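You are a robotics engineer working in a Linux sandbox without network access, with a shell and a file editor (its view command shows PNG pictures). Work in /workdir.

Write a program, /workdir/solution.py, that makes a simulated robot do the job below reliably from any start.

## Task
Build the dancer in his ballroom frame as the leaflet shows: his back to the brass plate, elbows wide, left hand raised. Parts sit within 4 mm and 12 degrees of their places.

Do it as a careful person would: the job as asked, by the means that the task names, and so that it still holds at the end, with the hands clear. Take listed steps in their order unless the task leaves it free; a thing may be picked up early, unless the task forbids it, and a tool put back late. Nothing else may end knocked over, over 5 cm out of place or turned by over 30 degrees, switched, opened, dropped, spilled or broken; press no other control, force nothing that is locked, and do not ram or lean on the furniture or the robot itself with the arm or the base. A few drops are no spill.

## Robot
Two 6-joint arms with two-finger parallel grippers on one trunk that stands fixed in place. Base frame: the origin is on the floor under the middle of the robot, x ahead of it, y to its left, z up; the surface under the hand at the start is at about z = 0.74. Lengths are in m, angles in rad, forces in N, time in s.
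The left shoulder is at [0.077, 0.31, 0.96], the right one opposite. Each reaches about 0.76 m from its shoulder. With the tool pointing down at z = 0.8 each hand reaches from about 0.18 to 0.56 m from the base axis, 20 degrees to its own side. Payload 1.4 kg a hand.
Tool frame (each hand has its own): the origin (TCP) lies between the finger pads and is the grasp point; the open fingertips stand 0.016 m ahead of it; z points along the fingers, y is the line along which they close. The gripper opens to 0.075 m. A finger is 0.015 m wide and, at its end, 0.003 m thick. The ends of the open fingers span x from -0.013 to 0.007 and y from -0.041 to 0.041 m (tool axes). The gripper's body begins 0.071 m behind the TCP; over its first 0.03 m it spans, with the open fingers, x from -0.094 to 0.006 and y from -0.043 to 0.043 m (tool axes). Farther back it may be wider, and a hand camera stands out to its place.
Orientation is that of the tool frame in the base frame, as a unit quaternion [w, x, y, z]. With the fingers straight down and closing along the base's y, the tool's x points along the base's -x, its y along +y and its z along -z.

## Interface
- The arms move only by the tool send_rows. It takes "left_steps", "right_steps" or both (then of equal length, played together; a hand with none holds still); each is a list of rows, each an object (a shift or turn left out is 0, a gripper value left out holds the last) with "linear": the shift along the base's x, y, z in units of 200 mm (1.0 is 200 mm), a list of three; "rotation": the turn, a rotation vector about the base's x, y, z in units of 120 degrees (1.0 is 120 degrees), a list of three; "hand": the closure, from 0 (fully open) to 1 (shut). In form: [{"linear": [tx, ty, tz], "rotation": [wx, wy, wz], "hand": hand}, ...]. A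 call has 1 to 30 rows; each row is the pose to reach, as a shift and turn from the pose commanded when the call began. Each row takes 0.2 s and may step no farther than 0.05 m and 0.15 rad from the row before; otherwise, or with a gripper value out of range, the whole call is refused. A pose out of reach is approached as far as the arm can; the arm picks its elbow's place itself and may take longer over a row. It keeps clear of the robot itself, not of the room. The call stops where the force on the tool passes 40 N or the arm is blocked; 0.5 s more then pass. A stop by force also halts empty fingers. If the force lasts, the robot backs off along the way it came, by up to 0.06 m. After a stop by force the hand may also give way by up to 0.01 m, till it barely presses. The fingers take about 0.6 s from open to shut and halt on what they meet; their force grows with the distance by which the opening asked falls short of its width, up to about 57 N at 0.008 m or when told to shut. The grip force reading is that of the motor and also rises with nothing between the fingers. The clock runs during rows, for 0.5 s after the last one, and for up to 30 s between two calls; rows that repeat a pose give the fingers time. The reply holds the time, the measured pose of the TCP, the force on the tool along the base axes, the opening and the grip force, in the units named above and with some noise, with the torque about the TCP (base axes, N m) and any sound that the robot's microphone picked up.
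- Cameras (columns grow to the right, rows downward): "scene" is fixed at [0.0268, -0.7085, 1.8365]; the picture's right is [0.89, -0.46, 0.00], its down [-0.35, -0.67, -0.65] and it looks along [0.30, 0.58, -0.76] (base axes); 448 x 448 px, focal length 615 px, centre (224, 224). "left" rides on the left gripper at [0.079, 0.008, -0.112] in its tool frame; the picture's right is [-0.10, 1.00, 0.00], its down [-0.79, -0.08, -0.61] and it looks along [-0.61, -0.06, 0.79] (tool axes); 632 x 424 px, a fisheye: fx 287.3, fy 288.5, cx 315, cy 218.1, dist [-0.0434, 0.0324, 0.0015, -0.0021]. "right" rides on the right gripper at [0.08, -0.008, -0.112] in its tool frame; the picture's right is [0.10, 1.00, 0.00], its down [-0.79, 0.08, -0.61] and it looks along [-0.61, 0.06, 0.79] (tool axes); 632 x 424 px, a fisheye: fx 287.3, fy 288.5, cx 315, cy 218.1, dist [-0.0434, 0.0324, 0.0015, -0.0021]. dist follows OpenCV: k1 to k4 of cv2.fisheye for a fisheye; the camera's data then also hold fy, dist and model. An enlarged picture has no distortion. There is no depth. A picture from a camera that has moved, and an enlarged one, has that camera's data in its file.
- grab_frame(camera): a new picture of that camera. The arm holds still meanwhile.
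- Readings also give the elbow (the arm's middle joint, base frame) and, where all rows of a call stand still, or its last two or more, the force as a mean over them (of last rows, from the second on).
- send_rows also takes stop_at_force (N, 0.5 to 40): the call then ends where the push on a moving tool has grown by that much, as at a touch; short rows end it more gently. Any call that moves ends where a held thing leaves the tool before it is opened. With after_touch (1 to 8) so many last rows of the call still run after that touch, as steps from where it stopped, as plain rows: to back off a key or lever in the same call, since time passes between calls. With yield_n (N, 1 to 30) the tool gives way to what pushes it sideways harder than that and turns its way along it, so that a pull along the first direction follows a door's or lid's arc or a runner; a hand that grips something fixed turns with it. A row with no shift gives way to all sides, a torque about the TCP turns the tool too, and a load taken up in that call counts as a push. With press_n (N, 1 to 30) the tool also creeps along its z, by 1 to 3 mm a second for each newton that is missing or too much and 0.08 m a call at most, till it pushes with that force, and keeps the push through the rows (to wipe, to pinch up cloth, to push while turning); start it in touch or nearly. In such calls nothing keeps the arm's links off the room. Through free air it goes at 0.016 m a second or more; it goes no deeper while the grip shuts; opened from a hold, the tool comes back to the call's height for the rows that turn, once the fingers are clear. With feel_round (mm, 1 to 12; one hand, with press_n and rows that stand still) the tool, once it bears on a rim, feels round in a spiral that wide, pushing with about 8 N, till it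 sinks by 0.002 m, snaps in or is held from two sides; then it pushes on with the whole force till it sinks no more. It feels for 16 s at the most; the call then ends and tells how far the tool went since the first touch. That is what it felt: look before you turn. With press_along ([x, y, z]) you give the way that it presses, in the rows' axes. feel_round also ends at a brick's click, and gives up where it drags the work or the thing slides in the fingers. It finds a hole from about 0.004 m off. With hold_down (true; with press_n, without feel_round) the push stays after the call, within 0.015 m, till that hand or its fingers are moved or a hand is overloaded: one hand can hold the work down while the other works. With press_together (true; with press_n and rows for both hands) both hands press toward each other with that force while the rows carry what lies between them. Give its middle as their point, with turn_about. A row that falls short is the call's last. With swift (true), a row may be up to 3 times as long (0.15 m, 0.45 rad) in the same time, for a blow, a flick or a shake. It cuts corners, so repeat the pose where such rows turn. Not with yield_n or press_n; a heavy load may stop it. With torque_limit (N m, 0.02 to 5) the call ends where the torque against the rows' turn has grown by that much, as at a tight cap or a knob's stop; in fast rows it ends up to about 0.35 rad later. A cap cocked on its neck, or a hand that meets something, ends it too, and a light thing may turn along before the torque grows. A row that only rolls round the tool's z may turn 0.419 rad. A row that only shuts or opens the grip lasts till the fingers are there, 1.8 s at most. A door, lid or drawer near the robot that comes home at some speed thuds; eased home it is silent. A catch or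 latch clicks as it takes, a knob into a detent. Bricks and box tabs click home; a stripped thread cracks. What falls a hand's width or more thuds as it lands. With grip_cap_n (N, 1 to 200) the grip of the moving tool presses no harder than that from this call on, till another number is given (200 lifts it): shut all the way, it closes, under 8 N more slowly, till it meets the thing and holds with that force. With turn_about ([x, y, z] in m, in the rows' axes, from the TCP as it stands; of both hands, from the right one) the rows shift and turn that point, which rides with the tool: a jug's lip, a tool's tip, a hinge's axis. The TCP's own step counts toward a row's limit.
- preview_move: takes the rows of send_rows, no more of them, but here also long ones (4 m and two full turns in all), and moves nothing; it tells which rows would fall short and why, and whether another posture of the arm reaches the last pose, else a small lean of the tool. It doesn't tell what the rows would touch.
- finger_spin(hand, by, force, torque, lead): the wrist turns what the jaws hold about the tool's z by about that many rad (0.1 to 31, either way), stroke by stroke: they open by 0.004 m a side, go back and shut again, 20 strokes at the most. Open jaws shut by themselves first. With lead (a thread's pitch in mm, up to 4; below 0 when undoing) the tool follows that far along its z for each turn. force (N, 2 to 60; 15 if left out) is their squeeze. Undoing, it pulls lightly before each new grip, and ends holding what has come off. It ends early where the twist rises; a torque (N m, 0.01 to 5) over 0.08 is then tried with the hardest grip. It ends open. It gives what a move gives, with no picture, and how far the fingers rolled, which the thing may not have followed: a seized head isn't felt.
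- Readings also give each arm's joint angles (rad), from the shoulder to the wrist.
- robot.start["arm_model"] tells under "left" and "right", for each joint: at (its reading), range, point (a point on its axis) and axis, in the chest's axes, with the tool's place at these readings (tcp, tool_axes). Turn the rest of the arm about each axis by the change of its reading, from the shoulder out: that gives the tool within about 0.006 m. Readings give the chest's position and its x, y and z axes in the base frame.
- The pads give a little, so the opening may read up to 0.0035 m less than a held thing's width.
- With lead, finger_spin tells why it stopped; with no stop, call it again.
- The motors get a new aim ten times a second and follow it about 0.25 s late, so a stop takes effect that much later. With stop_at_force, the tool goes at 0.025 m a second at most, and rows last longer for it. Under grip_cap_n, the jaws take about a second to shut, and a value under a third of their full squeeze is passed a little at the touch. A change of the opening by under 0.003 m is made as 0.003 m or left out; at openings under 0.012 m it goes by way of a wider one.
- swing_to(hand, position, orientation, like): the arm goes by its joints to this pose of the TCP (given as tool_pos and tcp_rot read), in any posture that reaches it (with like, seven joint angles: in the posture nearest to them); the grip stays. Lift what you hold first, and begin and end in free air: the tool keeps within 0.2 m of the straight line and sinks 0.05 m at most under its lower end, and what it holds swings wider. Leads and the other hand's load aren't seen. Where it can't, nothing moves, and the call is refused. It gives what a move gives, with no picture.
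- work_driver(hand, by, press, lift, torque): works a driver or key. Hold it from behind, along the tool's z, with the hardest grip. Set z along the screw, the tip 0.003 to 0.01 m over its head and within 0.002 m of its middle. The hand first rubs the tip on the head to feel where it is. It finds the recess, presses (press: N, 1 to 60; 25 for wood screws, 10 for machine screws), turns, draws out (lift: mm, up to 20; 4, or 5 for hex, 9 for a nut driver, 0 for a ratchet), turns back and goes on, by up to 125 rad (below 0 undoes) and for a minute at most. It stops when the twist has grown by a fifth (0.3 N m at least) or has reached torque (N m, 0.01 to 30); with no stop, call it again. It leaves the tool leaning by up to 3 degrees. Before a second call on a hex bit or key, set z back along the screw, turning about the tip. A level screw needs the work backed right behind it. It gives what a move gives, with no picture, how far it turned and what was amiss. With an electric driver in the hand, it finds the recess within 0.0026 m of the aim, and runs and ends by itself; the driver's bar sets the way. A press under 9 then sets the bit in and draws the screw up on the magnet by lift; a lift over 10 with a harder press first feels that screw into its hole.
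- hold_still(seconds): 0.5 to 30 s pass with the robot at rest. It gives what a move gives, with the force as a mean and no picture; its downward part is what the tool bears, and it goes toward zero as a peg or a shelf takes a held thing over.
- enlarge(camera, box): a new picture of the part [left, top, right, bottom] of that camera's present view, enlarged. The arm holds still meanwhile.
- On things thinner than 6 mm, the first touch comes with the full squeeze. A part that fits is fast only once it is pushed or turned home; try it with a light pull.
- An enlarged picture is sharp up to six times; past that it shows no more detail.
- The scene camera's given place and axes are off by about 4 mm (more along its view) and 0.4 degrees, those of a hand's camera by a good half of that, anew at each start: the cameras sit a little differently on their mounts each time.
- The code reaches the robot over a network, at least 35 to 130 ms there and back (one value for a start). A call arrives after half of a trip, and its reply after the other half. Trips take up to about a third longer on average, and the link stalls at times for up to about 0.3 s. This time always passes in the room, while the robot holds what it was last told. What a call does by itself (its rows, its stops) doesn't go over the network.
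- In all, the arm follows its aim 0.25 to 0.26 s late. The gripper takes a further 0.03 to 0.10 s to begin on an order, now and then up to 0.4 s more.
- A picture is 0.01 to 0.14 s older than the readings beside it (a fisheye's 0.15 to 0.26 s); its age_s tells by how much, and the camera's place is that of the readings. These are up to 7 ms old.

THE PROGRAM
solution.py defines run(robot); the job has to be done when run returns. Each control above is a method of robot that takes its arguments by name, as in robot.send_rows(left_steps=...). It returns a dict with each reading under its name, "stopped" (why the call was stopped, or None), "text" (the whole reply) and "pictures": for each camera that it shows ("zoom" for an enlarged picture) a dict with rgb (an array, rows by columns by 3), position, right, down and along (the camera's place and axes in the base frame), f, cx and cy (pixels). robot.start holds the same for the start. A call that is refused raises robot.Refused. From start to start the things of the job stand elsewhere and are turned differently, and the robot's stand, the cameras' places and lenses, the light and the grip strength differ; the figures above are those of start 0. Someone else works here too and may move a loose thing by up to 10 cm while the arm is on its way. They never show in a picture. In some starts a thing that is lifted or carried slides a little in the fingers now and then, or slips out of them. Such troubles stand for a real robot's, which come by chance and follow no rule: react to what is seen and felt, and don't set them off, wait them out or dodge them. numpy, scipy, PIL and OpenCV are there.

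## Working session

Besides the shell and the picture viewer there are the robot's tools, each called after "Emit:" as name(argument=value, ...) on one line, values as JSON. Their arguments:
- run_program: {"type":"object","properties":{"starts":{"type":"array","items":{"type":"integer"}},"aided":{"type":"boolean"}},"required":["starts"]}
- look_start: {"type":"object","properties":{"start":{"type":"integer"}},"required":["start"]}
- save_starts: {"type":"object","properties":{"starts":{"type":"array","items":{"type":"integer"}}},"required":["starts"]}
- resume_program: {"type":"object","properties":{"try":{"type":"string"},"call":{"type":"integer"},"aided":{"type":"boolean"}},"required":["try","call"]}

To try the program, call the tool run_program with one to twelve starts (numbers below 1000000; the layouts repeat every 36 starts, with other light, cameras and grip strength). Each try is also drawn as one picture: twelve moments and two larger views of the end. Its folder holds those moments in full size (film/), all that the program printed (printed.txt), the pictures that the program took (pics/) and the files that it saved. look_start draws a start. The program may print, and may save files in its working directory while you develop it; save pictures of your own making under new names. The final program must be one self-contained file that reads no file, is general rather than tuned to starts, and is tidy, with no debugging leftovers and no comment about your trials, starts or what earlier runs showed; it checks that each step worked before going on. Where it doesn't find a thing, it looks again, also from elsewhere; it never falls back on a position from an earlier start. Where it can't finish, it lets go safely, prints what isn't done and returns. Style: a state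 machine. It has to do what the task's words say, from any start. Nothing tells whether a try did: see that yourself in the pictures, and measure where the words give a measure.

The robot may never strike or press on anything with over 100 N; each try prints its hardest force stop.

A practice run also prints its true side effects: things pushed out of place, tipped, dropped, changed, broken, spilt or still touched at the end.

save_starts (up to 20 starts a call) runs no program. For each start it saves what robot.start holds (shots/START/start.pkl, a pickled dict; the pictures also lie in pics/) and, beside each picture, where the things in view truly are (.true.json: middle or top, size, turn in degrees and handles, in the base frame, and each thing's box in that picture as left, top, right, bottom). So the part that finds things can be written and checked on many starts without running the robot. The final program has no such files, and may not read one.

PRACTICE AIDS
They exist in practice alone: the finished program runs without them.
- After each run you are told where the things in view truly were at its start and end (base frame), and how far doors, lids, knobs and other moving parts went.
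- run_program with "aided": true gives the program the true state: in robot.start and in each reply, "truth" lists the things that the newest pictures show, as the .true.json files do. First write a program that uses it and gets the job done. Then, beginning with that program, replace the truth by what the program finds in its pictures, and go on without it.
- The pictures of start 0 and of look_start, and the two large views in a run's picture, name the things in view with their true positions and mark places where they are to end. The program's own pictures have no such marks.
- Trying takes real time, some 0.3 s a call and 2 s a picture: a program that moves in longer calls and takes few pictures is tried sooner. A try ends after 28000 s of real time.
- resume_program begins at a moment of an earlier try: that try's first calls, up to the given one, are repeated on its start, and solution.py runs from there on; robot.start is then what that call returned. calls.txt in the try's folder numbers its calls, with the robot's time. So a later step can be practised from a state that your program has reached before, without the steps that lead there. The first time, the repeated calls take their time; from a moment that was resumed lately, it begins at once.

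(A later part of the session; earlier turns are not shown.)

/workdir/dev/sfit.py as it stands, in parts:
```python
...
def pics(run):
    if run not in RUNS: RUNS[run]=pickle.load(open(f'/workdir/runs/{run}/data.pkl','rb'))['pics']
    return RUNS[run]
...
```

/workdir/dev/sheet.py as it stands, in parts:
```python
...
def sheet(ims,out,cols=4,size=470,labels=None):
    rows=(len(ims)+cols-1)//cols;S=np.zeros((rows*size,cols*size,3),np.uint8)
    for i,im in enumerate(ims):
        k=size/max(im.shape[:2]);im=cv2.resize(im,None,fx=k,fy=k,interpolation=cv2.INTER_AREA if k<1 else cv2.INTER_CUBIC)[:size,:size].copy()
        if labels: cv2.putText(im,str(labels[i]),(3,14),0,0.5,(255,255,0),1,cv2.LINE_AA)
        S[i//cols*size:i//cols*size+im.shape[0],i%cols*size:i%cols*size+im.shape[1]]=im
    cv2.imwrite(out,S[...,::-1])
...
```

```bash
cd /workdir/dev; cat a_geom.py b_shape.py
```

```text
import time

import cv2
import numpy as np
from scipy import ndimage
from scipy.spatial import ConvexHull, cKDTree
from scipy.spatial.transform import Rotation

cv2.setNumThreads(1)
MM = 0.001
DEG = np.pi / 180
EX, EY, EZ = np.eye(3)


# ---------------------------------------------------------------- poses (4 x 4 matrices)

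def unit(v):
    v = np.asarray(v, float)
    return v / (np.linalg.norm(v, axis=-1, keepdims=True) + 1e-12)


def turn(vector):
    """Rotation matrices of rotation vectors."""
    vector = np.asarray(vector, float)
    if vector.ndim == 1:
        return cv2.Rodrigues(vector)[0]
    return Rotation.from_rotvec(vector).as_matrix()


def turn_vector(matrix):
    return Rotation.from_matrix(matrix).as_rotvec()


def pose(rotation=None, position=(0, 0, 0)):
    rotation = np.eye(3) if rotation is None else np.asarray(rotation, float)
    position = np.asarray(position, float)
    out = np.zeros(np.broadcast_shapes(rotation.shape[:-2], position.shape[:-1]) + (4, 4))
    out[..., :3, :3] = rotation
    out[..., :3, 3] = position
    out[..., 3, 3] = 1
    return out


def inverse(T):
    back = np.swapaxes(T[..., :3, :3], -1, -2)
    return pose(back, -(back @ T[..., :3, 3:])[..., 0])


def apply(T, points):
    points = np.asarray(points, float)
    if T.ndim == 2:
        return points @ T[:3, :3].T + T[:3, 3]
    return points @ np.swapaxes(T[..., :3, :3], -1, -2) + T[..., None, :3, 3]


def shifted(T, offset):
    out = T.copy()
    out[..., :3, 3] += offset
    return out


def gap(A, B):
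    """Distance and angle between two poses."""
    cosine = (np.einsum('...ij,...ij->...', A[..., :3, :3], B[..., :3, :3]) - 1) / 2
    return np.linalg.norm(A[..., :3, 3] - B[..., :3, 3], axis=-1), np.arccos(np.clip(cosine, -1, 1))


def frame(z, x_hint):
    """Rotation with the given z axis and an x axis as near to the hint as can be."""
    z = unit(z)
    y = unit(np.cross(z, x_hint))
    return np.stack([np.cross(y, z), y, np.broadcast_to(z, y.shape)], -1)


def about(axis, angle):
    """Rotation matrices about a coordinate axis (0, 1 or 2) for an array of angles."""
    angle = np.asarray(angle, float)
    out = np.zeros(angle.shape + (3, 3))
    i, j = (axis + 1) % 3, (axis + 2) % 3
    out[..., axis, axis] = 1
    out[..., i, i] = out[..., j, j] = np.cos(angle)
    out[..., j, i] = np.sin(angle)
    out[..., i, j] = -np.sin(angle)
    return out


# ---------------------------------------------------------------- arm kinematics
# Joints: base, shoulder, elbow, wrist pitch, wrist yaw, roll. At zero the upper arm stands up
# and the forearm and the tool point ahead.

BASE = {'left': np.array([0.06, 0.3, 0.96]), 'right': np.array([0.06, -0.3, 0.96])}
JOINT_AXES = (2, 1, 1, 1, 2, 0)
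JOINT_OFFSETS = np.array([[0, 0, 0], [0.02, 0, 0], [0, 0, 0.264], [0.245, 0, 0.06], [0.074, 0, 0], [0, 0, 0]])
FLANGE_TO_TOOL = pose([[0, 0, 1], [0, 1, 0], [-1, 0, 0]], [0.1663, 0, -0.044])
JOINT_LOW = np.array([-2.2, -1.536, -1.536, -1.536, -1.536, -2.059])
JOINT_HIGH = np.array([2.2, 2.059, 1.483, 1.536, 1.536, 2.059])


def links(side, q):
    """Poses of the six links and of the tool for joint angles of shape (..., 6)."""
    q = np.asarray(q, float)
    T = pose(position=BASE[side])
    out = []
    for j in range(6):
        T = T @ pose(about(JOINT_AXES[j], q[..., j]), JOINT_OFFSETS[j])
        out.append(T)
    return out + [T @ FLANGE_TO_TOOL]


def forward(side, q):
    return links(side, q)[-1]


def solve_joints(side, T):
    """Joint angles for tool poses, and how far (rad) each solution keeps from the arm's limits."""
    flange = T @ inverse(FLANGE_TO_TOOL)
    wrist = flange[..., :3, 3] - BASE[side]
    base = np.arctan2(wrist[..., 1], wrist[..., 0])
    R = about(2, -base) @ flange[..., :3, :3]
    pitch = np.arctan2(-R[..., 2, 0], R[..., 0, 0])
    pitch = np.where(pitch < -2, pitch + 2 * np.pi, pitch)
    yaw = np.arcsin(np.clip(R[..., 1, 0], -1, 1))
    roll = np.arctan2(-R[..., 1, 2], R[..., 1, 1])
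    r = np.hypot(wrist[..., 0], wrist[..., 1]) - 0.02 - 0.074 * np.cos(pitch)
    z = wrist[..., 2] + 0.074 * np.sin(pitch)
    upper, fore = 0.264, np.hypot(0.245, 0.06)
    cosine = (r * r + z * z - upper ** 2 - fore ** 2) / (2 * upper * fore)
    bend = np.arccos(np.clip(cosine, -1, 1))
    shoulder = np.arctan2(r, z) - np.arctan2(fore * np.sin(bend), upper + fore * np.cos(bend))
    elbow = bend - np.arctan2(0.245, 0.06)
    q = np.stack([base, shoulder, elbow, pitch - shoulder - elbow, yaw, roll], -1)
    margin = np.minimum(q - JOINT_LOW, JOINT_HIGH - q).min(-1)
    return q, np.minimum(margin, np.where(cosine < 1, (bend - 0.35) / 2, -1))


def jacobian(side, q, point):
    """Motion (shift, then turn) of a point that rides on the hand, for each joint."""
    frames = links(side, q)
    axes = np.array([frames[j][:3, JOINT_AXES[j]] for j in range(6)])
    origins = np.array([frames[j][:3, 3] for j in range(6)])
    return np.vstack([np.cross(axes, point - origins).T, axes.T])
from a_geom import *


# ---------------------------------------------------------------- solid shapes

GREY, BLACK, WHITE, WOOD, RED, GREEN, BROWN, STEEL, BRASS, PAPER, BLUE = range(11)
OUTLINE, CREASE, HOLE, PRINT = range(4)


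class Piece:
    """A convex body whose skin is stretched over rings of points (mm)."""

    def __init__(self, rings, colour, seen=True):
        rings = np.asarray(rings, float) * MM
        middles = rings.mean(1)
        if np.cross(rings[0, 0] - middles[0], rings[0, 1] - middles[0]) @ (middles[-1] - middles[0]) < 0:
            rings = rings[:, ::-1]
        self.rings, self.colour, self.seen = rings, colour, seen
        after = np.roll(rings, -1, 1)
        walls = unit(np.cross(after[1:] - rings[:-1], rings[1:] - after[:-1]) * 1e6)
        caps = unit(np.cross(rings - middles[:, None], after - middles[:, None]).sum(1) * 1e6)
        faces = np.concatenate([np.broadcast_to(-caps[0], walls[:1].shape), walls,
                                np.broadcast_to(caps[-1], walls[:1].shape)])
        self.edges = np.concatenate([np.stack([rings, after, faces[:-1], faces[1:]], 2),
                                     np.stack([rings[:-1], rings[1:], np.roll(walls, 1, 1), walls], 2)]).reshape(-1, 4, 3)
        self.points = rings.reshape(-1, 3)
        planes = ConvexHull(self.points).equations
        self.planes = planes[np.unique(np.round(planes * [30, 30, 30, 3000]), axis=0, return_index=True)[1]]
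        self.middle = (self.points.min(0) + self.points.max(0)) / 2
        self.radius = np.linalg.norm(self.points - self.middle, axis=1).max()

    def depth(self, points):
        """How far points lie outside the piece (negative inside)."""
        return (points @ self.planes[:, :3].T + self.planes[:, 3]).max(-1)

    def hides(self, points, eye):
        """Whether the piece lies between each point and the eye."""
        room = -(points @ self.planes[:, :3].T + self.planes[:, 3] + 0.35 * MM)
        rate = (eye - points) @ self.planes[:, :3].T
        with np.errstate(divide='ignore', invalid='ignore'):
            t = room / rate
        return np.where(rate < 0, t, 0).max(1).clip(0) < np.where(rate >= 0, t, 1).min(1).clip(max=1)

    def skin(self, spacing):
        """Points spread over the surface, with their normals."""
        rings = np.concatenate([self.rings[:1] * 0 + self.rings[0].mean(0), self.rings,
                                self.rings[:1] * 0 + self.rings[-1].mean(0)])
        after = np.roll(rings, -1, 1)
        corners = np.stack([rings[:-1], after[:-1], after[1:], rings[1:]], 2).reshape(-1, 4, 3)
        triangles = np.concatenate([corners[:, :3], corners[:, [0, 2, 3]]])
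        normals = np.cross(triangles[:, 1] - triangles[:, 0], triangles[:, 2] - triangles[:, 0])
        area = np.cumsum(np.linalg.norm(normals, axis=1) / 2)
        count = int(area[-1] / spacing ** 2) + 4
        k = np.arange(count) + 0.5
        pick = np.searchsorted(area, k / count * area[-1])
        u, v = np.sqrt(k * 0.7548777 % 1), k * 0.5698403 % 1
        weights = np.stack([1 - u, u * (1 - v), u * v], 1)
        return np.einsum('ni,nij->nj', weights, triangles[pick]), unit(normals[pick] * 1e9)


class Mark:
    """A closed line (mm) on a flat face: the rim of a hole, or the border of a print."""

    def __init__(self, corners, normal, kind=HOLE, colour=BLACK):
        corners = np.asarray(corners, float) * MM
        after = np.roll(corners, -1, 0)
        outward = np.cross(after - corners, normal)
        outward = unit(outward * np.sign(np.sum(outward * (corners - corners.mean(0)), 1))[:, None])
        self.edges = np.stack([corners, after, outward, np.broadcast_to(normal, corners.shape)], 1)
        self.kind, self.colour = kind, colour


class Shape:
    """A rigid thing made of pieces and marks."""

    def __init__(self, *items):
        self.pieces = [item for item in items if isinstance(item, Piece)]
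        drawn = [item for item in items if isinstance(item, Mark) or item.seen]
        self.edges = np.concatenate([item.edges for item in drawn])
        self.colours = np.concatenate([np.full(len(item.edges), item.colour) for item in drawn])
        self.kinds = np.concatenate([np.full(len(item.edges), getattr(item, 'kind', OUTLINE)) for item in drawn])
        self.sharp = np.sum(self.edges[:, 2] * self.edges[:, 3], 1) < np.cos(50 * DEG)
        self.points = np.concatenate([piece.points for piece in self.pieces])
        self.hull = self.points[ConvexHull(self.points).vertices]
        self.middle = (self.points.min(0) + self.points.max(0)) / 2
        self.radius = np.linalg.norm(self.points - self.middle, axis=1).max()
        self.balls = np.array([[*piece.middle, piece.radius] for piece in self.pieces])
        self.skins = {}

    def depth(self, points):
        return np.min([piece.depth(points) for piece in self.pieces], 0)

    def hides(self, points, eye):
        rays = unit(points - eye)
        to_balls = self.balls[:, :3] - eye
        along = rays @ to_balls.T
        near = (np.sum(to_balls ** 2, 1) - along ** 2 < self.balls[:, 3] ** 2) \
            & (along - self.balls[:, 3] < np.linalg.norm(points - eye, axis=1)[:, None])
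        hidden = np.zeros(len(points), bool)
        for k in np.flatnonzero(near.any(0)):
            test = near[:, k] & ~hidden
            if test.any():
                hidden[test] = self.pieces[k].hides(points[test], eye)
        return hidden

    def skin(self, spacing):
        """Points, normals and colours of the outer surface."""
        if spacing not in self.skins:
            found = [(*piece.skin(spacing), piece.colour) for piece in self.pieces]
            points, normals = (np.concatenate([f[i] for f in found]) for i in (0, 1))
            colours = np.concatenate([np.full(len(f[0]), f[2]) for f in found])
            outer = self.depth(points + normals * 0.6 * MM) > 0
            self.skins[spacing] = points[outer], normals[outer], colours[outer]
        return self.skins[spacing]

    def lines(self, eye, spacing):
        """The edges that show from the eye: edge numbers, shares along them, and kinds."""
        a, b, first, second = self.edges.transpose(1, 0, 2)
        view = unit(eye - (a + b) / 2)
        f, s = np.sum(first * view, 1), np.sum(second * view, 1)
        body = self.kinds == OUTLINE
        outline = body & (f * s < 0)
        chosen = np.flatnonzero(outline | (body & self.sharp & (f > 0.1) & (s > 0.1)) | (~body & (s > 0.25)))
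        lengths = np.linalg.norm(np.cross(b[chosen] - a[chosen], view[chosen]), axis=1) \
            * np.where(self.kinds[chosen] == HOLE, 2, 1)
        ends = np.cumsum(lengths)
        at = np.arange(spacing / 2, ends[-1] if len(ends) else 0, spacing)
        k = np.searchsorted(ends, at)
        index = chosen[k]
        kinds = np.where(body[index] & ~outline[index], CREASE, self.kinds[index])
        return index, 1 - (ends[k] - at) / lengths[k], kinds

    def contour(self, eye, spacing):
        """Visible edge points with their tangents, outward directions across the view, kinds and colours."""
        index, share, kinds = self.lines(eye, spacing)
        a, b, first, second = self.edges[index].transpose(1, 0, 2)
        points = a + (b - a) * share[:, None]
        view = unit(points - eye)
        across = unit(np.cross(view, b - a) * 1e3)
        outward = np.where((kinds <= CREASE)[:, None], first + second, first)
        across *= np.where(np.sum(across * outward, 1) < 0, -1, 1)[:, None]
        keep = ~self.hides(points + across * (kinds == OUTLINE)[:, None] * 0.4 * MM, eye)
        found = dict(points=points, along=np.cross(across, view), across=across, kinds=kinds,
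                     colours=self.colours[index], index=index, share=share)
        return {name: values[keep] for name, values in found.items()}


def oval(a, b, power=2.0, count=24):
    t = np.arange(count) * 2 * np.pi / count
    c, s = np.cos(t), np.sin(t)
    return np.stack([a * np.sign(c) * np.abs(c) ** (2 / power), b * np.sign(s) * np.abs(s) ** (2 / power)], 1)


def square(a, b=None, angle=0):
    corners = np.array([[1, 1], [-1, 1], [-1, -1], [1, -1]]) * [a, a if b is None else b]
    return corners @ about(2, angle * DEG)[:2, :2].T


def ring(outline, level, at=(0, 0), axis=2):
    """An outline set across a coordinate axis."""
    return np.insert(np.asarray(outline, float) + at, axis, level, axis=1)


def loft(colour, sections, power=2.0, at=(0, 0), axis=2, count=24):
    """A body with oval sections (level, half width, half depth[, shift, shift])."""
    return Piece([ring(oval(s[1], s[2], power, count) + (s[3:5] if len(s) > 3 else 0), s[0], at, axis)
                  for s in sections], colour)


def lathe(colour, sections, at=(0, 0), axis=2, count=24):
    return loft(colour, [(level, radius, radius) for level, radius in sections], 2.0, at, axis, count)


def block(colour, x, y, z, seen=True):
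    outline = square((x[1] - x[0]) / 2, (y[1] - y[0]) / 2) + [np.mean(x), np.mean(y)]
    return Piece([ring(outline, level) for level in z], colour, seen)


def peg(at, low, high, angle=0, half=3.0, colour=STEEL, tip=(1.3, 2.6)):
    return Piece([ring(square(h, angle=angle), level, at)
                  for level, h in ((low, half), (high - tip[1], half), (high, half - tip[0]))], colour)


def hole(at, level, facing, angle=0, half=3.25):
    return Mark(ring(square(half, angle=angle), level, at), facing * EZ)


def stick(colour, start, end, radii, count=12):
    axes = frame(np.subtract(end, start), [0.3, 0.5, 0.1])
    return Piece([ring(oval(r, r, 2, count), 0) @ axes.T + p for p, r in zip((start, end), radii)], colour)
```

```bash
cd /workdir/dev; cat c_vision.py
```

```text
from b_shape import *


# ---------------------------------------------------------------- pictures

class Picture:
    """One camera picture. Its chain of nodes gives the camera's pose in the room."""

    def __init__(self, data, chain=None):
        self.rgb = np.ascontiguousarray(data['rgb'])
        self.focal = np.array([data['f'], data.get('fy', data['f'])])
        self.centre = np.array([data['cx'], data['cy']]) - 0.5
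        self.fisheye = np.array(data['dist']) if data.get('model') == 'fisheye' else None
        axes = np.array([data['right'], data['down'], data['along']]).T
        self.read = pose(Rotation.from_matrix(axes).as_matrix(), data['position'])
        self.chain = chain or [Node(self.read)]
        self.blockers = []
        self.levels = {}

    @property
    def pose(self):
        return chained(self.chain)

    def pixels(self, points):
        """Pixels of points given in the camera's axes."""
        flat, depth = points[..., :2], points[..., 2:]
        if self.fisheye is None:
            return flat / np.maximum(depth, 1e-4) * self.focal + self.centre
        radius = np.linalg.norm(flat, axis=-1, keepdims=True) + 1e-9
        angle = np.minimum(np.arctan2(radius, depth), 1.5)
        k, sq = self.fisheye, angle ** 2
        return flat / radius * angle * (1 + sq * (k[0] + sq * (k[1] + sq * (k[2] + sq * k[3])))) * self.focal + self.centre

    def project(self, points):
        return self.pixels(apply(inverse(self.pose), points))

    def contains(self, pixels, border=2):
        height, width = self.rgb.shape[:2]
        inside = (pixels > border).all(-1) & (pixels[..., 0] < width - 1 - border) & (pixels[..., 1] < height - 1 - border)
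        if self.fisheye is not None:
            inside &= np.linalg.norm(pixels - self.centre, axis=-1) < 300
        return inside

    def scale(self, points):
        """Pixels per metre at points given in the camera's axes."""
        return self.focal[0] / (points[..., 2].clip(0.02) if self.fisheye is None else np.linalg.norm(points, axis=-1))

    def level(self, n):
        """Log brightness and two log colour ratios, at the n-th halving of the picture."""
        if n not in self.levels:
            if n == 0:
                logs = np.log(cv2.GaussianBlur(self.rgb.astype(np.float32), (0, 0), 0.7) + 10)
                mix = np.array([[1 / 3, 1 / 3, 1 / 3], [1, -1, 0], [0, -1, 1]], np.float32)
                self.levels[0] = cv2.transform(logs, mix)
            else:
                self.levels[n] = cv2.pyrDown(self.level(n - 1))
        return self.levels[n]

    def sample(self, pixels, n=0):
        grid = (pixels.reshape(pixels.shape[0], -1, 2) / 2 ** n).astype(np.float32)
        values = cv2.remap(self.level(n), grid, None, cv2.INTER_LINEAR, borderMode=cv2.BORDER_REPLICATE)
        return values.reshape(pixels.shape[:-1] + (3,))

    def hidden(self, points, things):
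        """Which points are covered by the hands or by the things (shape and pose)."""
        eye = self.pose[:3, 3]
        rays = unit(points - eye)
        hidden = np.zeros(len(points), bool)
        for shape, T in things + [(shape, chained(chain)) for shape, chain in self.blockers]:
            to_middle = apply(T, shape.middle) - eye
            test = ~hidden & (to_middle @ to_middle - (rays @ to_middle).clip(0) ** 2 < shape.radius ** 2)
            if test.any():
                back = inverse(T)
                hidden[test] = shape.hides(apply(back, points[test]), apply(back, eye))
        return hidden


# The two log colour ratios of each paint, and how widely light and camera scatter them.
TINTS = np.array([[0, 0.02, .16, .2], [0.02, 0, .17, .2], [0.03, -0.03, .15, .22], [0.25, -0.45, .14, .22],
                  [1.0, -0.08, .33, .25], [-0.42, -0.03, .2, .22], [0.4, -0.18, .2, .2], [0.05, 0, .5, .5],
                  [0.2, -0.8, .2, .4], [0.07, -0.08, .15, .2], [-0.25, 0.2, .2, .2]], np.float32)


def looks_like(values, colours):
    """How well sampled values match the paints, from 0 to 1."""
    tint = TINTS[colours]
    away = ((values[..., 1:] - tint[..., :2]) / tint[..., 2:]) ** 2
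    return 1 / (1 + (away.sum(-1) / 2) ** 2)


# ---------------------------------------------------------------- fitting shapes to pictures

class Node:
    """A pose. With a spread (m and rad, own axes, or a covariance) a fit may move it from where it is expected."""

    def __init__(self, T, spread=None):
        self.T = T.copy()
        self.expect(spread)

    def expect(self, spread, T=None):
        self.prior = (self.T if T is None else T).copy()
        self.weight = None
        if spread is not None:
            spread = np.asarray(spread, float)
            self.weight = np.linalg.inv(spread) if spread.ndim == 2 else np.diag(np.repeat(spread, 6 // len(spread)) ** -2.)
        return self

    def offset(self):
        return twist(inverse(self.prior) @ self.T)


def twist(T):
    return np.concatenate([T[:3, 3], cv2.Rodrigues(T[:3, :3])[0][:, 0]])


def untwist(vector):
    return pose(turn(vector[3:]), vector[:3])


def chained(chain):
    T = chain[0].T
    for node in chain[1:]:
        T = T @ node.T
    return T


class Trace:
    """The edges that a picture shows near the contour of one shape."""
    STEPS = 14

    def __init__(self, picture, shape, chain, others, reach, count):
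        self.picture, self.shape, self.chain = picture, shape, chain
        T = chained(chain)
        seen = inverse(picture.pose) @ T
        found = shape.contour(inverse(seen)[:3, 3], max(0.6 * MM, 8 * shape.radius / count))
        points = apply(seen, found['points'])
        keep = picture.contains(picture.pixels(points), 4) & (points[:, 2] > 0.02)
        if keep.any():
            clear = found['points'][keep] + found['across'][keep] * 0.5 * MM
            keep[keep] = ~picture.hidden(apply(T, clear), others)
        self.found = found = {name: values[keep] for name, values in found.items()}
        self.count = int(keep.sum())
        if self.count:
            self.search(points[keep], found['along'] @ seen[:3, :3].T, found['across'] @ seen[:3, :3].T, reach)

    def search(self, points, along, across, reach):
        """Keeps the three best edges across each contour point, as planes through the camera."""
        picture, kinds = self.picture, self.found['kinds']
        scale = picture.scale(points)
        self.pixel = 1 / np.median(scale)
        self.step = step = max(reach / (self.STEPS - 3), 0.7 * self.pixel)
        level = int(np.clip(np.log2(step / self.pixel) + 0.3, 0, 4))
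        base = picture.pixels(points)
        per_across = picture.pixels(points + across * step) - base
        per_along = picture.pixels(points + along * max(step, 1.5 * self.pixel)) - base
        grid = base[:, None, None] + np.arange(-self.STEPS, self.STEPS + 1)[:, None, None] * per_across[:, None, None] \
            + np.arange(-2, 3)[:, None] * per_along[:, None, None] * 0.8
        samples = picture.sample(grid, level)
        values = samples.mean(2)
        slope = (values[:, 2:] - values[:, :-2]) * [1, 1.3, 1.3]
        strength = np.linalg.norm(slope, axis=-1)
        left, middle, right = strength[:, :-2], strength[:, 1:-1], strength[:, 2:]
        sharp = (middle - 0.6 * ndimage.minimum_filter1d(middle, 7, axis=1)).clip(0)
        floor = 0.02 + 1.5 * np.percentile(strength, 35)
        worth = sharp ** 2 / (sharp ** 2 + floor ** 2) * (1 + sharp.clip(max=1)) * (middle >= left) * (middle > right)
        inner = looks_like(values[:, :-4], self.found['colours'][:, None])
        brighter = slope[:, 1:-1, 0] > 0
        worth *= np.where((kinds == HOLE)[:, None], 0.15 + 0.85 * brighter, 0.15 + 0.85 * inner)
        worth *= picture.contains(grid[:, 2:-2, 2])
        best = np.argsort(-worth, 1)[:, :3]
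        left, middle, right, self.worth = (np.take_along_axis(v, best, 1) for v in (left, middle, right, worth))
        fine = ((left - right) / np.minimum(2 * (left - 2 * middle + right), -1e-9)).clip(-0.5, 0.5)
        offsets = (best - self.STEPS + 2 + fine) * step
        self.planes = unit(np.cross(points[:, None] + across[:, None] * offsets[..., None], along[:, None]))
        self.planes *= np.sign(np.sum(self.planes * across[:, None], -1))[..., None]

    def match(self, width):
        """Contour points in the room, the normals of their edges' planes, their misses, and their weights."""
        camera = self.picture.pose
        points = apply(chained(self.chain), self.found['points'])
        planes = self.planes @ camera[:3, :3].T
        misses = np.einsum('nkj,nj->nk', planes, points - camera[:3, 3])
        chance = self.worth * np.exp(-0.5 * (misses / width) ** 2)
        weights = chance / (chance.sum(1, keepdims=True) + 0.12)
        total = weights.sum(1) + 1e-9
        return points, np.einsum('nk,nkj->nj', weights, planes) / total[:, None], (weights * misses).sum(1) / total, total

    def support(self):
        """For each contour point, how surely an edge lies right on it."""
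        if not self.count:
            return np.zeros(0)
        return self.match(0.3 * MM + 0.6 * self.pixel)[3]


def lever_rows(chain, points, normals):
    """How each free node of a chain moves the points along the normals."""
    T = np.eye(4)
    for node in chain:
        T = T @ node.T
        if node.weight is not None:
            yield node, np.hstack([normals @ T[:3, :3], np.cross(points - T[:3, 3], normals) @ T[:3, :3]])


class Fit:
    """Moves the free nodes until the shapes' contours lie on the pictures' edges.

    views: for each picture, the things (shape, chain) to fit and the things that only hide them.
    """

    def __init__(self, views, reaches, count=160):
        chains = [chain for picture, things, _ in views for chain in [picture.chain] + [c for _, c in things]]
        self.nodes = list({id(node): node for chain in chains for node in chain if node.weight is not None}.values())
        self.slot = {id(node): slice(6 * k, 6 * k + 6) for k, node in enumerate(self.nodes)}
        for reach in reaches:
            self.traces = []
            for picture, things, blockers in views:
                placed = [(shape, chained(chain)) for shape, chain in list(things) + list(blockers)]
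                self.traces += [Trace(picture, shape, chain, placed[:k] + placed[k + 1:], reach, count)
                                for k, (shape, chain) in enumerate(things)]
            for share in (0.6, 0.45, 0.33, 0.25):
                self.step(reach * share)

    def equations(self, width):
        size = 6 * len(self.nodes)
        H, g = np.zeros((size, size)), np.zeros(size)
        for node in self.nodes:
            s = self.slot[id(node)]
            H[s, s] += node.weight
            g[s] += node.weight @ node.offset()
        for trace in self.traces:
            if trace.count:
                spread = max(width, 0.8 * trace.step)
                points, normals, misses, weights = trace.match(spread)
                J = np.zeros((trace.count, size))
                for sign, chain in ((1, trace.chain), (-1, trace.picture.chain)):
                    for node, rows in lever_rows(chain, points, normals):
                        J[:, self.slot[id(node)]] += sign * rows
                weights = weights / ((0.4 * MM) ** 2 + spread ** 2)
                H += J.T @ (J * weights[:, None])
                g += J.T @ (weights * misses)
        return H, g

    def step(self, width):
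        if self.nodes:
            self.H, g = self.equations(width)
            change = -np.linalg.solve(self.H, g)
            for node in self.nodes:
                node.T = node.T @ untwist(change[self.slot[id(node)]])

    def covariance(self, node):
        s = self.slot[id(node)]
        return np.linalg.inv(self.H)[s, s]

    def support(self, node=None):
        """The share of the contour (of the thing that ends in this node) that lies on edges, and its point count."""
        found = [t.support() for t in self.traces if node is None or t.chain[-1] is node]
        found = np.concatenate(found) if found else []
        return (float(np.mean(found)) if len(found) else 0.0), len(found)
```

```bash
cd /workdir/dev; cat viz.py sheet.py sfit.py mod.py ex.py tab.py
```

```text
from c_vision import *
from sheet import sheet
import pickle,json
np.set_printoptions(precision=2,suppress=True,linewidth=170)
def draw(pic,things,blockers=(),zoom=1,count=260,crop=None,gain=None,tint=None):
    im=pic.rgb.astype(np.float32);im=(im*(gain or min(3,125/np.median(im.mean(2))))).clip(0,255).astype(np.uint8)
    off=np.zeros(2)
    if crop is not None:
        uv=pic.project(crop);c=(uv.min(0)+uv.max(0))/2;w=(uv.max(0)-uv.min(0)).max()*.62;off=c-w;zoom=640/(2*w)
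        im=cv2.warpAffine(im,np.array([[zoom,0,-off[0]*zoom],[0,zoom,-off[1]*zoom]]),(640,640),flags=cv2.INTER_CUBIC)
    elif zoom!=1:
        im=cv2.warpAffine(im,np.array([[zoom,0,0],[0,zoom,0.]]),(int(im.shape[1]*zoom),int(im.shape[0]*zoom)),flags=cv2.INTER_CUBIC)
    im=np.ascontiguousarray(im)
    placed=[(s,chained(c)) for s,c in list(things)+list(blockers)]
    for k,(s,c) in enumerate(things):
        t=Trace(pic,s,c,placed[:k]+placed[k+1:],0.001,count)
        if t.count:
            for u,w in zip((pic.project(apply(chained(c),t.found['points']))-off)*zoom,t.support()):
                cv2.circle(im,(int(u[0]*16),int(u[1]*16)),20,tint or ((0,255,255) if w>0.4 else (255,0,255)),-1,cv2.LINE_AA,4)
    return im
def truth(S):
    out={}
    for c in ('scene','left','right'):
        for t in json.load(open(f'/workdir/shots/{S}/pics/000_{c}.true.json'))['things']: out[(t['name'],tuple(t['centre']))]=t
    return list(out.values())
def plane_view(pic,T,size,px=900,grid=5):
    """the plane z=0 of pose T, resampled with a mm grid"""
    w,h=(size,size) if np.isscalar(size) else size;k=px/w
    x,y=np.meshgrid((np.arange(px)-px/2)/k,-(np.arange(int(h*k))-int(h*k)/2)/k)
    uv=pic.project(apply(T,np.stack([x,y,0*x],-1)*MM)).astype(np.float32)
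    im=cv2.remap(pic.rgb,uv,None,cv2.INTER_CUBIC).astype(np.float32);im=(255*(im/np.percentile(im,99.5)).clip(0,1)**.75).astype(np.uint8)
    for gx in np.arange(-(w//2//grid)*grid,w/2,grid):
        for gy in np.arange(-(h//2//grid)*grid,h/2,grid):
            big=gx%(2*grid)==0 and gy%(2*grid)==0
            cv2.circle(im,(int(px/2+gx*k),int(h*k/2-gy*k)),3 if gx==0==gy else 2 if big else 1,(255,255,0) if big else (0,255,255),-1)
    return im
import pickle,sys,cv2,numpy as np
def sheet(ims,out,cols=4,size=470,labels=None):
    rows=(len(ims)+cols-1)//cols;S=np.zeros((rows*size,cols*size,3),np.uint8)
    for i,im in enumerate(ims):
        k=size/max(im.shape[:2]);im=cv2.resize(im,None,fx=k,fy=k,interpolation=cv2.INTER_AREA if k<1 else cv2.INTER_CUBIC)[:size,:size].copy()
        if labels: cv2.putText(im,str(labels[i]),(3,14),0,0.5,(255,255,0),1,cv2.LINE_AA)
        S[i//cols*size:i//cols*size+im.shape[0],i%cols*size:i%cols*size+im.shape[1]]=im
    cv2.imwrite(out,S[...,::-1])
if __name__=='__main__':
    P=pickle.load(open(sys.argv[1],'rb'))['pics'];I=[i for i,p in enumerate(P) if 'full' not in p['tag']]
    sheet([P[i]['rgb'] for i in I],sys.argv[2],6,320,[f"{i} {P[i]['tag']}" for i in I])
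"""fit shape parameters (dev only)"""
from viz import *
def sfit(make,p0,obs,reaches,sig=None,fixed=(),count=300,size=None):
    """make(dict)->Shape or dict of shapes; obs: list of (pic, chain, blockers[,key])"""
    p=dict(p0);names=[k for k in p if k not in fixed];sig=sig or {}
    get=lambda s,o:s[o[3]] if isinstance(s,dict) else s
    for reach in reaches:
        s=make(p);ds=[]
        for k in names:
            q=dict(p);q[k]+=0.02;ds.append(make(q))
        f=Fit([(o[0],[(get(s,o),o[1])],o[2]) for o in obs],[reach],count)
        D=[];base=[]
        for t,o in zip(f.traces,obs):
            def pts(sh):
                e=get(sh,o).edges[t.found['index']];return e[:,0]+(e[:,1]-e[:,0])*t.found['share'][:,None]
            base.append(t.found['points'].copy());D.append(np.stack([(pts(d)-pts(s))/0.02 for d in ds],-1))
        dp=np.zeros(len(names));n=6*len(f.nodes)
        for share in (.5,.4,.3,.25,.25):
            H0,g0=f.equations(reach*share);H=np.zeros((n+len(names),)*2);g=np.zeros(len(H));H[:n,:n]=H0;g[:n]=g0
            for t,d in zip(f.traces,D):
                if not t.count: continue
                sp=max(reach*share,.8*t.step);pt,nr,ms,w=t.match(sp);J=np.zeros((t.count,n))
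                for sign,ch in((1,t.chain),(-1,t.picture.chain)):
                    for node,rows in lever_rows(ch,pt,nr): J[:,f.slot[id(node)]]+=sign*rows
                w=w/((.4*MM)**2+sp**2);Jp=np.einsum('nj,njk->nk',nr@chained(t.chain)[:3,:3],d)
                H[:n,n:]+=J.T@(Jp*w[:,None]);H[n:,n:]+=Jp.T@(Jp*w[:,None]);g[n:]+=Jp.T@(w*ms)
            H[n:,:n]=H[:n,n:].T
            W=np.array([sig.get(k,1.5)**-2. for k in names]);H[n:,n:]+=np.diag(W);g[n:]+=W*(np.array([p[k]-p0[k] for k in names])+dp)
            if size is not None:
                ext=lambda sh:np.ptp(sh.points,axis=0)/MM
                Js=np.stack([(ext(d)-ext(s))/.02 for d in ds],1);r=ext(s)+Js@dp-size;w=np.where(np.isnan(r),0,1/.25**2);r=np.nan_to_num(r)
                H[n:,n:]+=Js.T@(Js*w[:,None]);g[n:]+=Js.T@(w*r)
            x=-np.linalg.solve(H,g);dp+=x[n:]
            for node in f.nodes: node.T=node.T@untwist(x[f.slot[id(node)]])
            for t,b,d in zip(f.traces,base,D): t.found['points']=b+d@dp
        for k,v in zip(names,dp): p[k]+=v
    sd=np.sqrt(np.diag(np.linalg.inv(H))[n:])
    print(' '.join(f'{k}={p[k]:.2f}({e:.1f})' for k,e in zip(names,sd)))
    print('support',[round(float(t.support().mean()),2) if t.count else None for t in f.traces])
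    return p
RUNS={}
def pics(run):
    if run not in RUNS: RUNS[run]=pickle.load(open(f'/workdir/runs/{run}/data.pkl','rb'))['pics']
    return RUNS[run]
def tool(d,side):
    w,x,y,z=d[side+'_tcp_rot'];return pose(Rotation.from_quat([x,y,z,w]).as_matrix(),d[side+'_tool_pos'])
def multistart(pic,s,T,spread,tries=25,reaches=(.02,.01,.005,.003,.002),blockers=(),seed=0):
    rng=np.random.default_rng(seed);best=(-1,None)
    for k in range(tries):
        n=Node(T,spread);n.T=T@untwist(rng.normal(size=6)*np.repeat(spread,6//len(spread))*(k>0))
        f=Fit([(pic,[(s,[n])],blockers)],reaches[(k%2):],120);sc=f.support()[0]-0.01*n.offset()@n.weight@n.offset()
        if sc>best[0]: best=(sc,n)
    return best[1]
from sfit import *
D=pickle.load(open('/tmp/cal.pkl','rb'))
def cols(h,Tt):
    q=solve_joints(h,Tt)[0];R6=np.kron(np.eye(2),Tt[:3,:3])
    return R6.T@np.hstack([jacobian(h,q,Tt[:3,3])*[.02,.02,.02,.05,.05,.05],R6*[.004,.004,.004,.004,.004,.004]])
CAL={}
for key in{(d[0],d[2]) for d in D}:
    W=np.repeat([1/.001,1/.004],3);L=[d for d in D if(d[0],d[2])==key]
    A=np.vstack([cols(d[2],d[4])*W[:,None] for d in L]);y=np.concatenate([twist(inverse(d[4])@d[5])*W for d in L])
    CAL[key]=np.linalg.solve(A.T@A+np.eye(12),A.T@y)
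def cpic(S,i,spread=(.002,.007)):
    d=pics(f'005_start{S}')[i];h=d['cam'];Tt=tool(d['read'],h);pic=Picture(d)
    if (S,h) not in CAL: spread=(.006,.04)
    pic.chain=[Node(Tt@untwist(cols(h,Tt)@CAL.get((S,h),np.zeros(12))),spread),Node(inverse(Tt)@pic.read)];return pic
def tpose(S,name,k=0):
    t=[t for t in truth(S) if t['name']==name][k];return pose(about(2,t['yaw']*DEG),t['centre'])
TOP=np.eye(4);FRONT=pose([[1,0,0],[0,0,-1],[0,1,0]]);SIDE=pose([[0,0,1],[1,0,0],[0,1,0]])
"""exploration helpers"""
import pickle,json
from a_geom import *
CAM={'left':pose(np.array([[-0.10,1,0],[-0.79,-0.08,-0.61],[-0.61,-0.06,0.79]]).T,[0.079,0.008,-0.112]),
     'right':pose(np.array([[0.10,1,0],[-0.79,0.08,-0.61],[-0.61,0.06,0.79]]).T,[0.08,-0.008,-0.112])}
for k in CAM: CAM[k][:3,:3]=Rotation.from_matrix(CAM[k][:3,:3]).as_matrix()
def read(r,side):
    w,x,y,z=r[side+'_tcp_rot']
    return pose(Rotation.from_quat([x,y,z,w]).as_matrix(),r[side+'_tool_pos'])
def fish(v):
    th=np.arctan2(np.hypot(v[0],v[1]),v[2]);d=th*(1-0.0434*th**2+0.0324*th**4+0.0015*th**6-0.0021*th**8)
    u=unit(v[:2])*d
    return np.array([315+287.3*u[0],218.1+288.5*u[1]])
class Ex:
    def __init__(s,robot):
        s.robot=robot;s.r=robot.start;s.cmd={h:read(s.r,h) for h in CAM};s.log=[];s.pics=[]
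    def q(s,h): return solve_joints(h,s.cmd[h])[0]
    def meas(s,h): return read(s.r,h)
    def rows(s,paths,hand=None,**kw):
        n=max(len(p) for p in paths.values())
        i=0
        while i<n:
            m=min(15,n-i);a={}
            for h,p in paths.items():
                rows=[]
                for k in range(i,i+m):
                    T=p[min(k,len(p)-1)]
                    row={'linear':((T[:3,3]-s.cmd[h][:3,3])/0.2).tolist(),'rotation':(turn_vector(T[:3,:3]@s.cmd[h][:3,:3].T)/(120*DEG)).tolist()}
                    if hand is not None: row['hand']=hand
                    rows.append(row)
                a[h+'_steps']=rows;s.cmd[h]=T
            s.r=s.robot.send_rows(**a,**kw);i+=m
            s.log.append((dict(s.cmd),{k:v for k,v in s.r.items() if k!='pictures'}))
            if s.r['stopped'] or 'short' in s.r['text']:
                print('STOP',s.r['stopped'],[l for l in s.r['text'].split('\n') if 'short' in l])
                for h in paths: s.cmd[h]=s.meas(h)
                return False
        return True
    def jpath(s,h,qs):
        out=[];q0=s.q(h)
        for q1 in qs:
            n=1
            while True:
                P=forward(h,q0+np.linspace(0,1,n+1)[:,None]*(q1-q0));d,a=gap(P[1:],P[:-1])
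                if d.max()<0.048 and a.max()<0.145: break
                n+=1
            out+=list(P[1:]);q0=q1
        return out
    def line(s,h,T,step=0.04):
        A=s.cmd[h];d,a=gap(A,T);n=int(max(d/step,a/0.14))+1;w=turn_vector(T[:3,:3]@A[:3,:3].T)
        return [pose(turn(w*k/n)@A[:3,:3],A[:3,3]+(T[:3,3]-A[:3,3])*k/n) for k in range(1,n+1)]
    def snap(s,h,tag,at=None,size=None):
        if at is None: p=s.robot.grab_frame(camera=h)['pictures'][h]
        else:
            if h=='scene':
                c=s.robot.start['pictures']['scene'];v=np.array([c['right'],c['down'],c['along']])@(at-c['position']);u=v[:2]/v[2]*c['f']+224;w=size/2*c['f']/v[2];W=H=448
            else:
                v=apply(inverse(s.meas(h)@CAM[h]),at);u=fish(v);w=size/2*287/np.linalg.norm(v);W,H=632,424
            box=[int(max(0,u[0]-w)),int(max(0,u[1]-w)),int(min(W,u[0]+w)),int(min(H,u[1]+w))]
            p=s.robot.enlarge(camera=h,box=box)['pictures']['zoom']
        p=dict(p);p.update(tag=tag,cam=h,read={k:v for k,v in s.r.items() if k not in('pictures','text')});s.pics.append(p);return p
    def save(s):
        pickle.dump(dict(log=s.log,pics=s.pics),open('data.pkl','wb'))
GP=np.array([[0,y,0.016] for y in(-.045,.045)]+[[x,y,z] for x in(-.1,.01) for y in(-.06,.06) for z in(-.07,-.16)]+[[x,y,z] for x in(.06,.11) for y in(-.03,.03) for z in(-.09,-.14)])
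def view(h,target,az,el,dist,free,q0):
    """best joint angles from which the camera sees target from azimuth az, elevation el"""
    d=np.array([np.cos(az)*np.cos(el),np.sin(az)*np.cos(el),np.sin(el)]);best=None
    C=[]
    for up in (8,16,24):
        for roll in np.arange(0,360,10)*DEG:
            for dd in dist:
                C.append(pose(frame(-d,[0.3,0.9,0.1])@about(2,roll)@about(0,-up*DEG),target+d*dd)@inverse(CAM[h]))
    C=np.array(C);q,m=solve_joints(h,C);P=apply(C,GP)
    ok=(m>0.1)&free(P).all(1)
    if not ok.any(): return None
    cost=np.abs(q-q0).max(1)+20*np.linalg.norm((C@CAM[h])[:,:3,3]-target,axis=1)+100*~ok
    return q[np.argmin(cost)]
import json,glob,collections,sys,pickle
T=collections.defaultdict(list)
for s in range(36):
    seen={}
    for c in ('scene','left','right'):
        try: d=json.load(open(f'shots/{s}/pics/000_{c}.true.json'))
        except Exception: continue
        for t in d['things']:
            seen[(t['name'],tuple(t['centre']))]=t
    for t in seen.values():
        T[t['name']].append((s,t))
for n,l in T.items():
    print('==',n,l[0][1]['size'])
    for s,t in l:
        print('  ',s,t['centre'],t.get('yaw'),t.get('tilt'),t.get('foot_top_z'), {k:v for k,v in t.items() if k not in('name','centre','size','yaw','tilt','foot_top_z','box')} or '')
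```

View /workdir/start0/pics/000_scene.png

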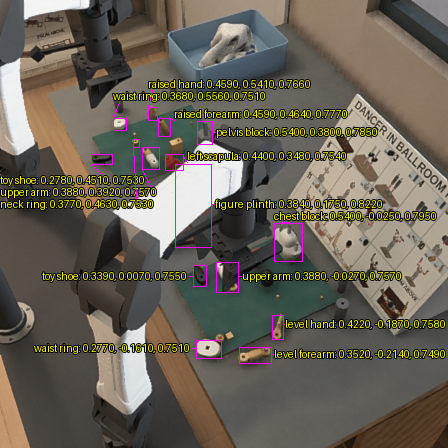

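```bash
cd /workdir; cp /tmp/cal.pkl dev/cal.pkl; sed -i "s#/tmp/cal.pkl#/workdir/dev/cal.pkl#" dev/mod.py; cd dev; python3 - <<'E'
from sfit import *
P=pics('006_start12')
print([(i,p['tag']) for i,p in enumerate(P)])
sheet([P[i]['rgb'] for i in range(13)],'/tmp/a.png',4,480,[str(i) for i in range(13)])
E
```

```text
[(0, 'leaf|full'), (1, 'leaf'), (2, 'leaf'), (3, 'leaf'), (4, 'leaf'), (5, 'leaf'), (6, 'leaf'), (7, 'leaf'), (8, 'leaf'), (9, 'leaf'), (10, 'leaf'), (11, 'leaf'), (12, 'leaf'), (13, 'open0.0|full'), (14, 'open0.0'), (15, 'open0.3|full'), (16, 'open0.3'), (17, 'open0.6|full'), (18, 'open0.6'), (19, 'open0.75|full'), (20, 'open0.75'), (21, 'open1.0|full'), (22, 'open1.0'), (23, 'grip'), (24, 'grip'), (25, 'grip2'), (26, 'grip'), (27, 'grip'), (28, 'grip2'), (29, 'grip'), (30, 'grip'), (31, 'grip2'), (32, 'grip'), (33, 'grip'), (34, 'grip2'), (35, 'grip'), (36, 'grip'), (37, 'grip2'), (38, 'grip'), (39, 'grip'), (40, 'grip2'), (41, 'grip'), (42, 'grip'), (43, 'grip2')]
```

View /tmp/a.png

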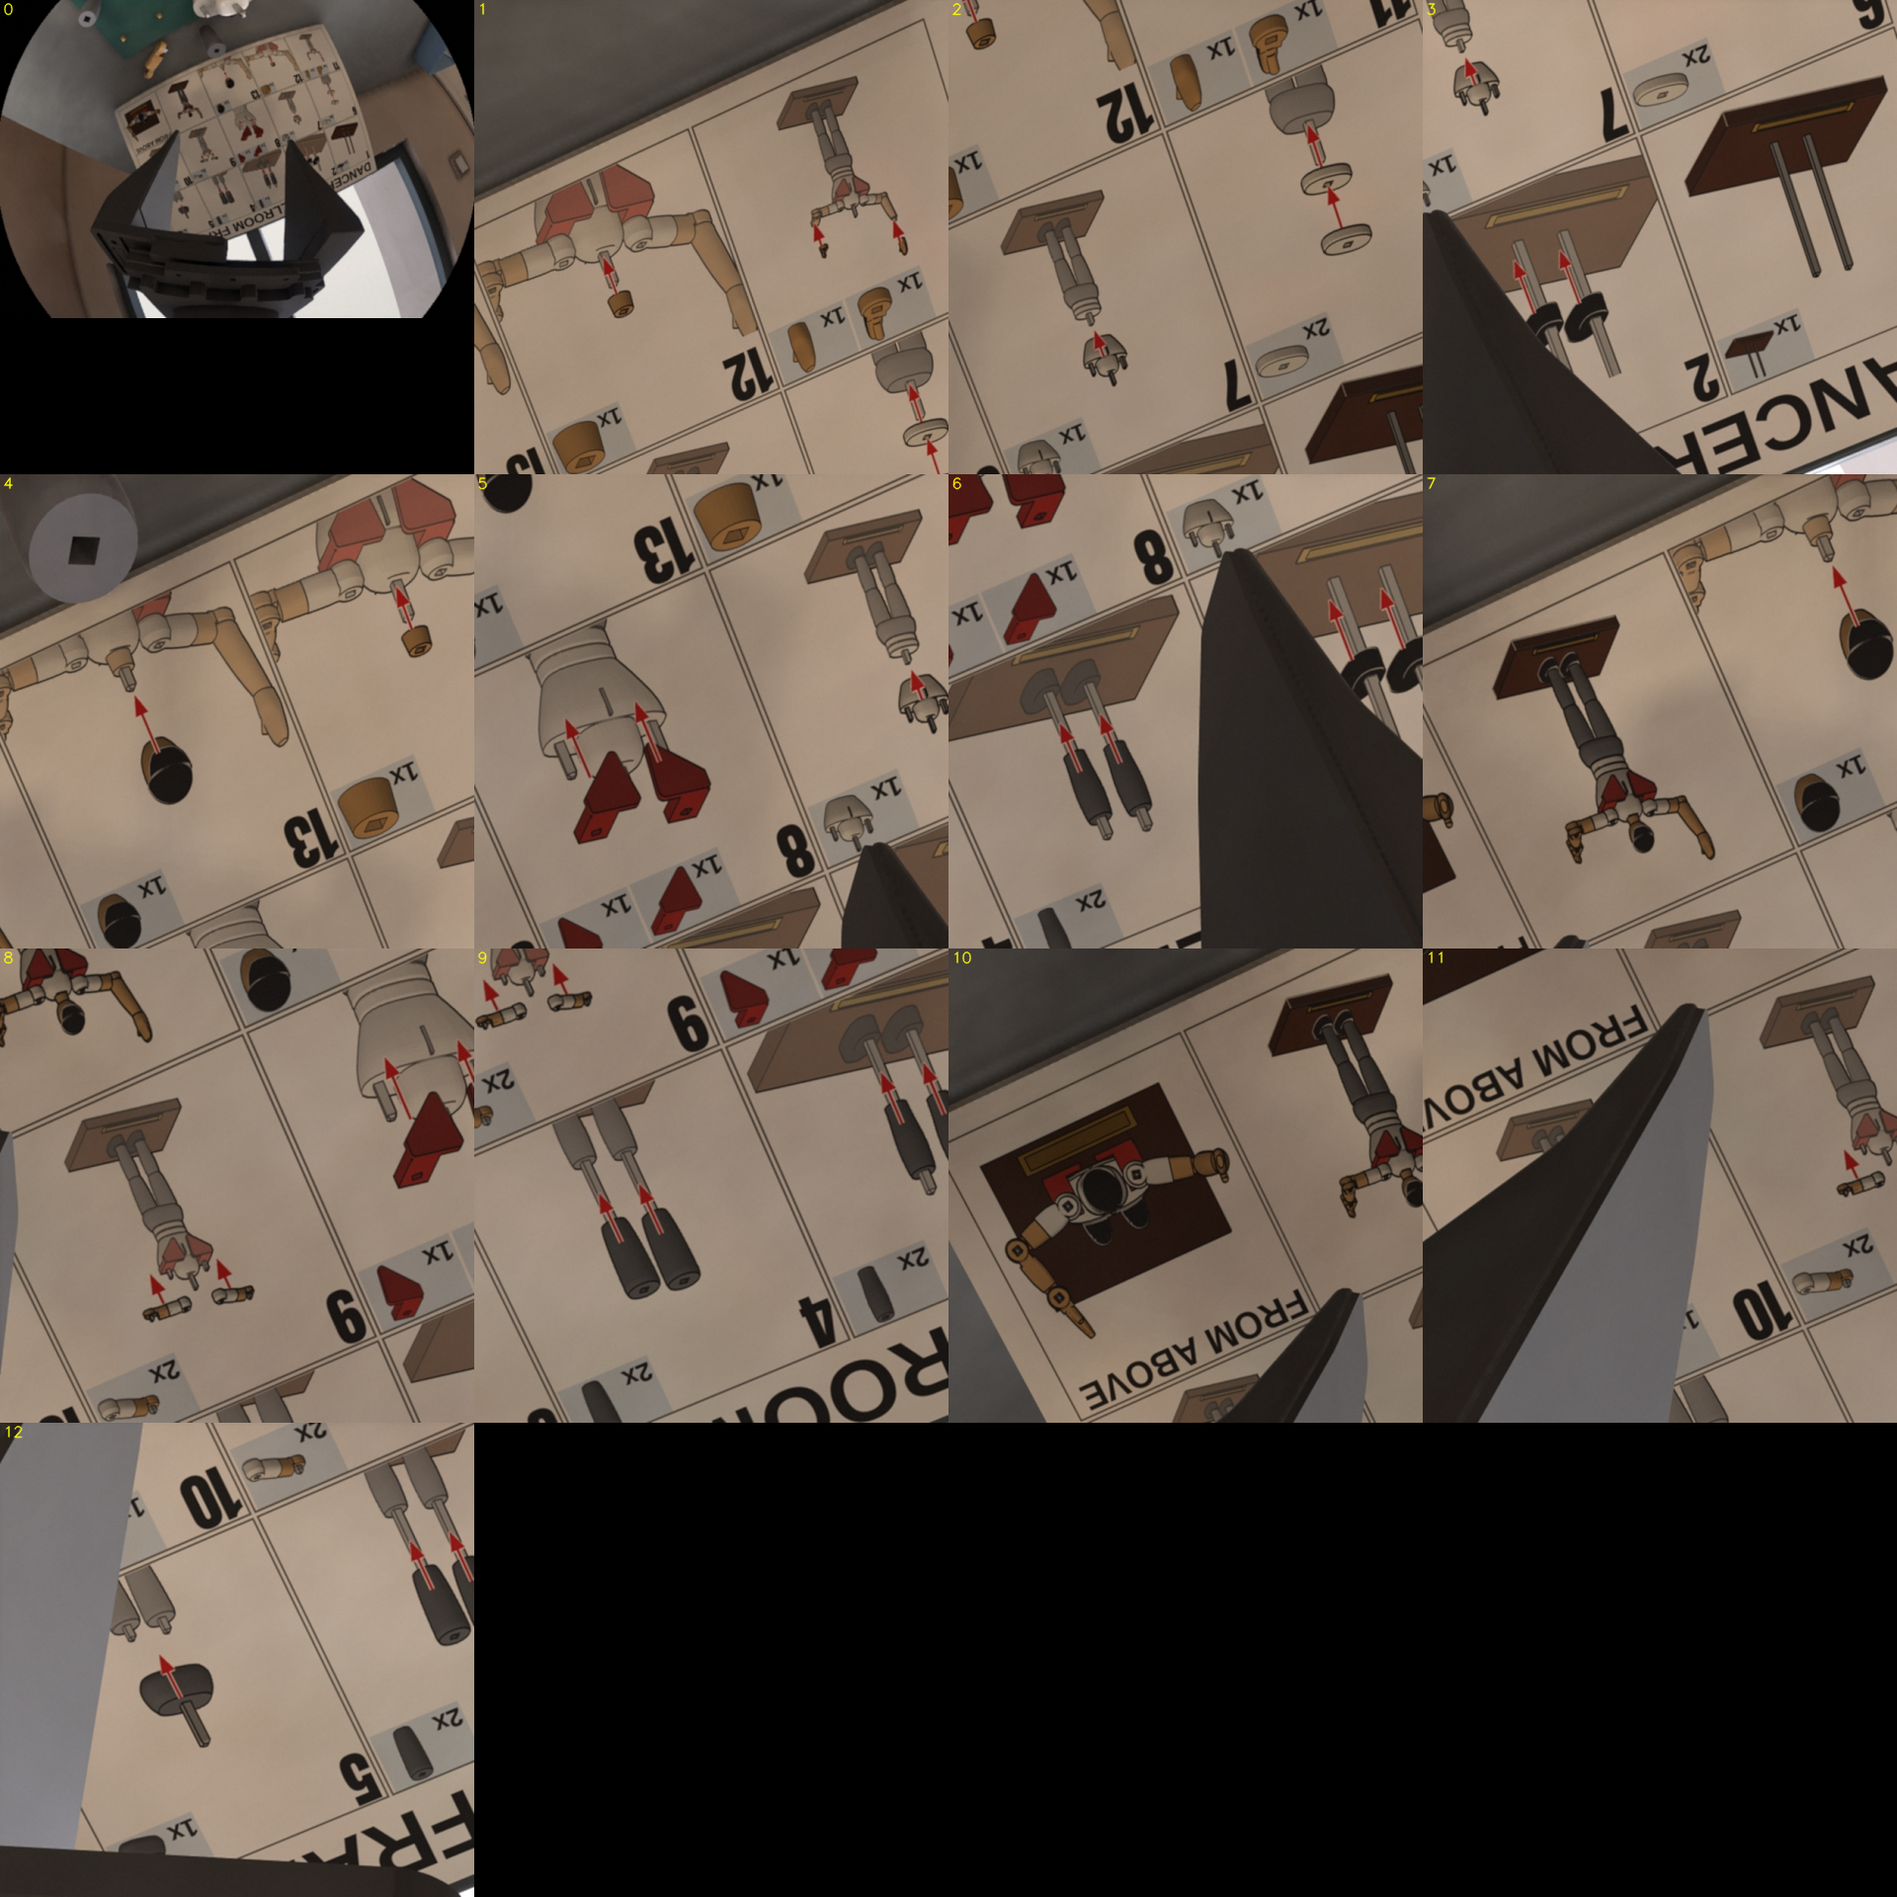

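```bash
cd /workdir/dev; cat > show.py <<'E'
from mod import *
def bright(im,g=.7):
    im=im.astype(np.float32);return (255*(im/np.percentile(im,99.7)).clip(0,1)**g).astype(np.uint8)
def show(L,out='/tmp/a.png',cols=4,size=400):
    sheet([bright(pics(f'005_start{S}')[i]['rgb']) for S,i in L],out,cols,size,[f'{S}:{i}' for S,i in L])
E
python3 - <<'E'
from show import *
show([(0,2),(0,6),(11,10),(11,14),(11,16),(0,10),(0,14),(0,16),(12,0),(12,4),(12,6),(0,17)])
E
```

```text
(no output)
```

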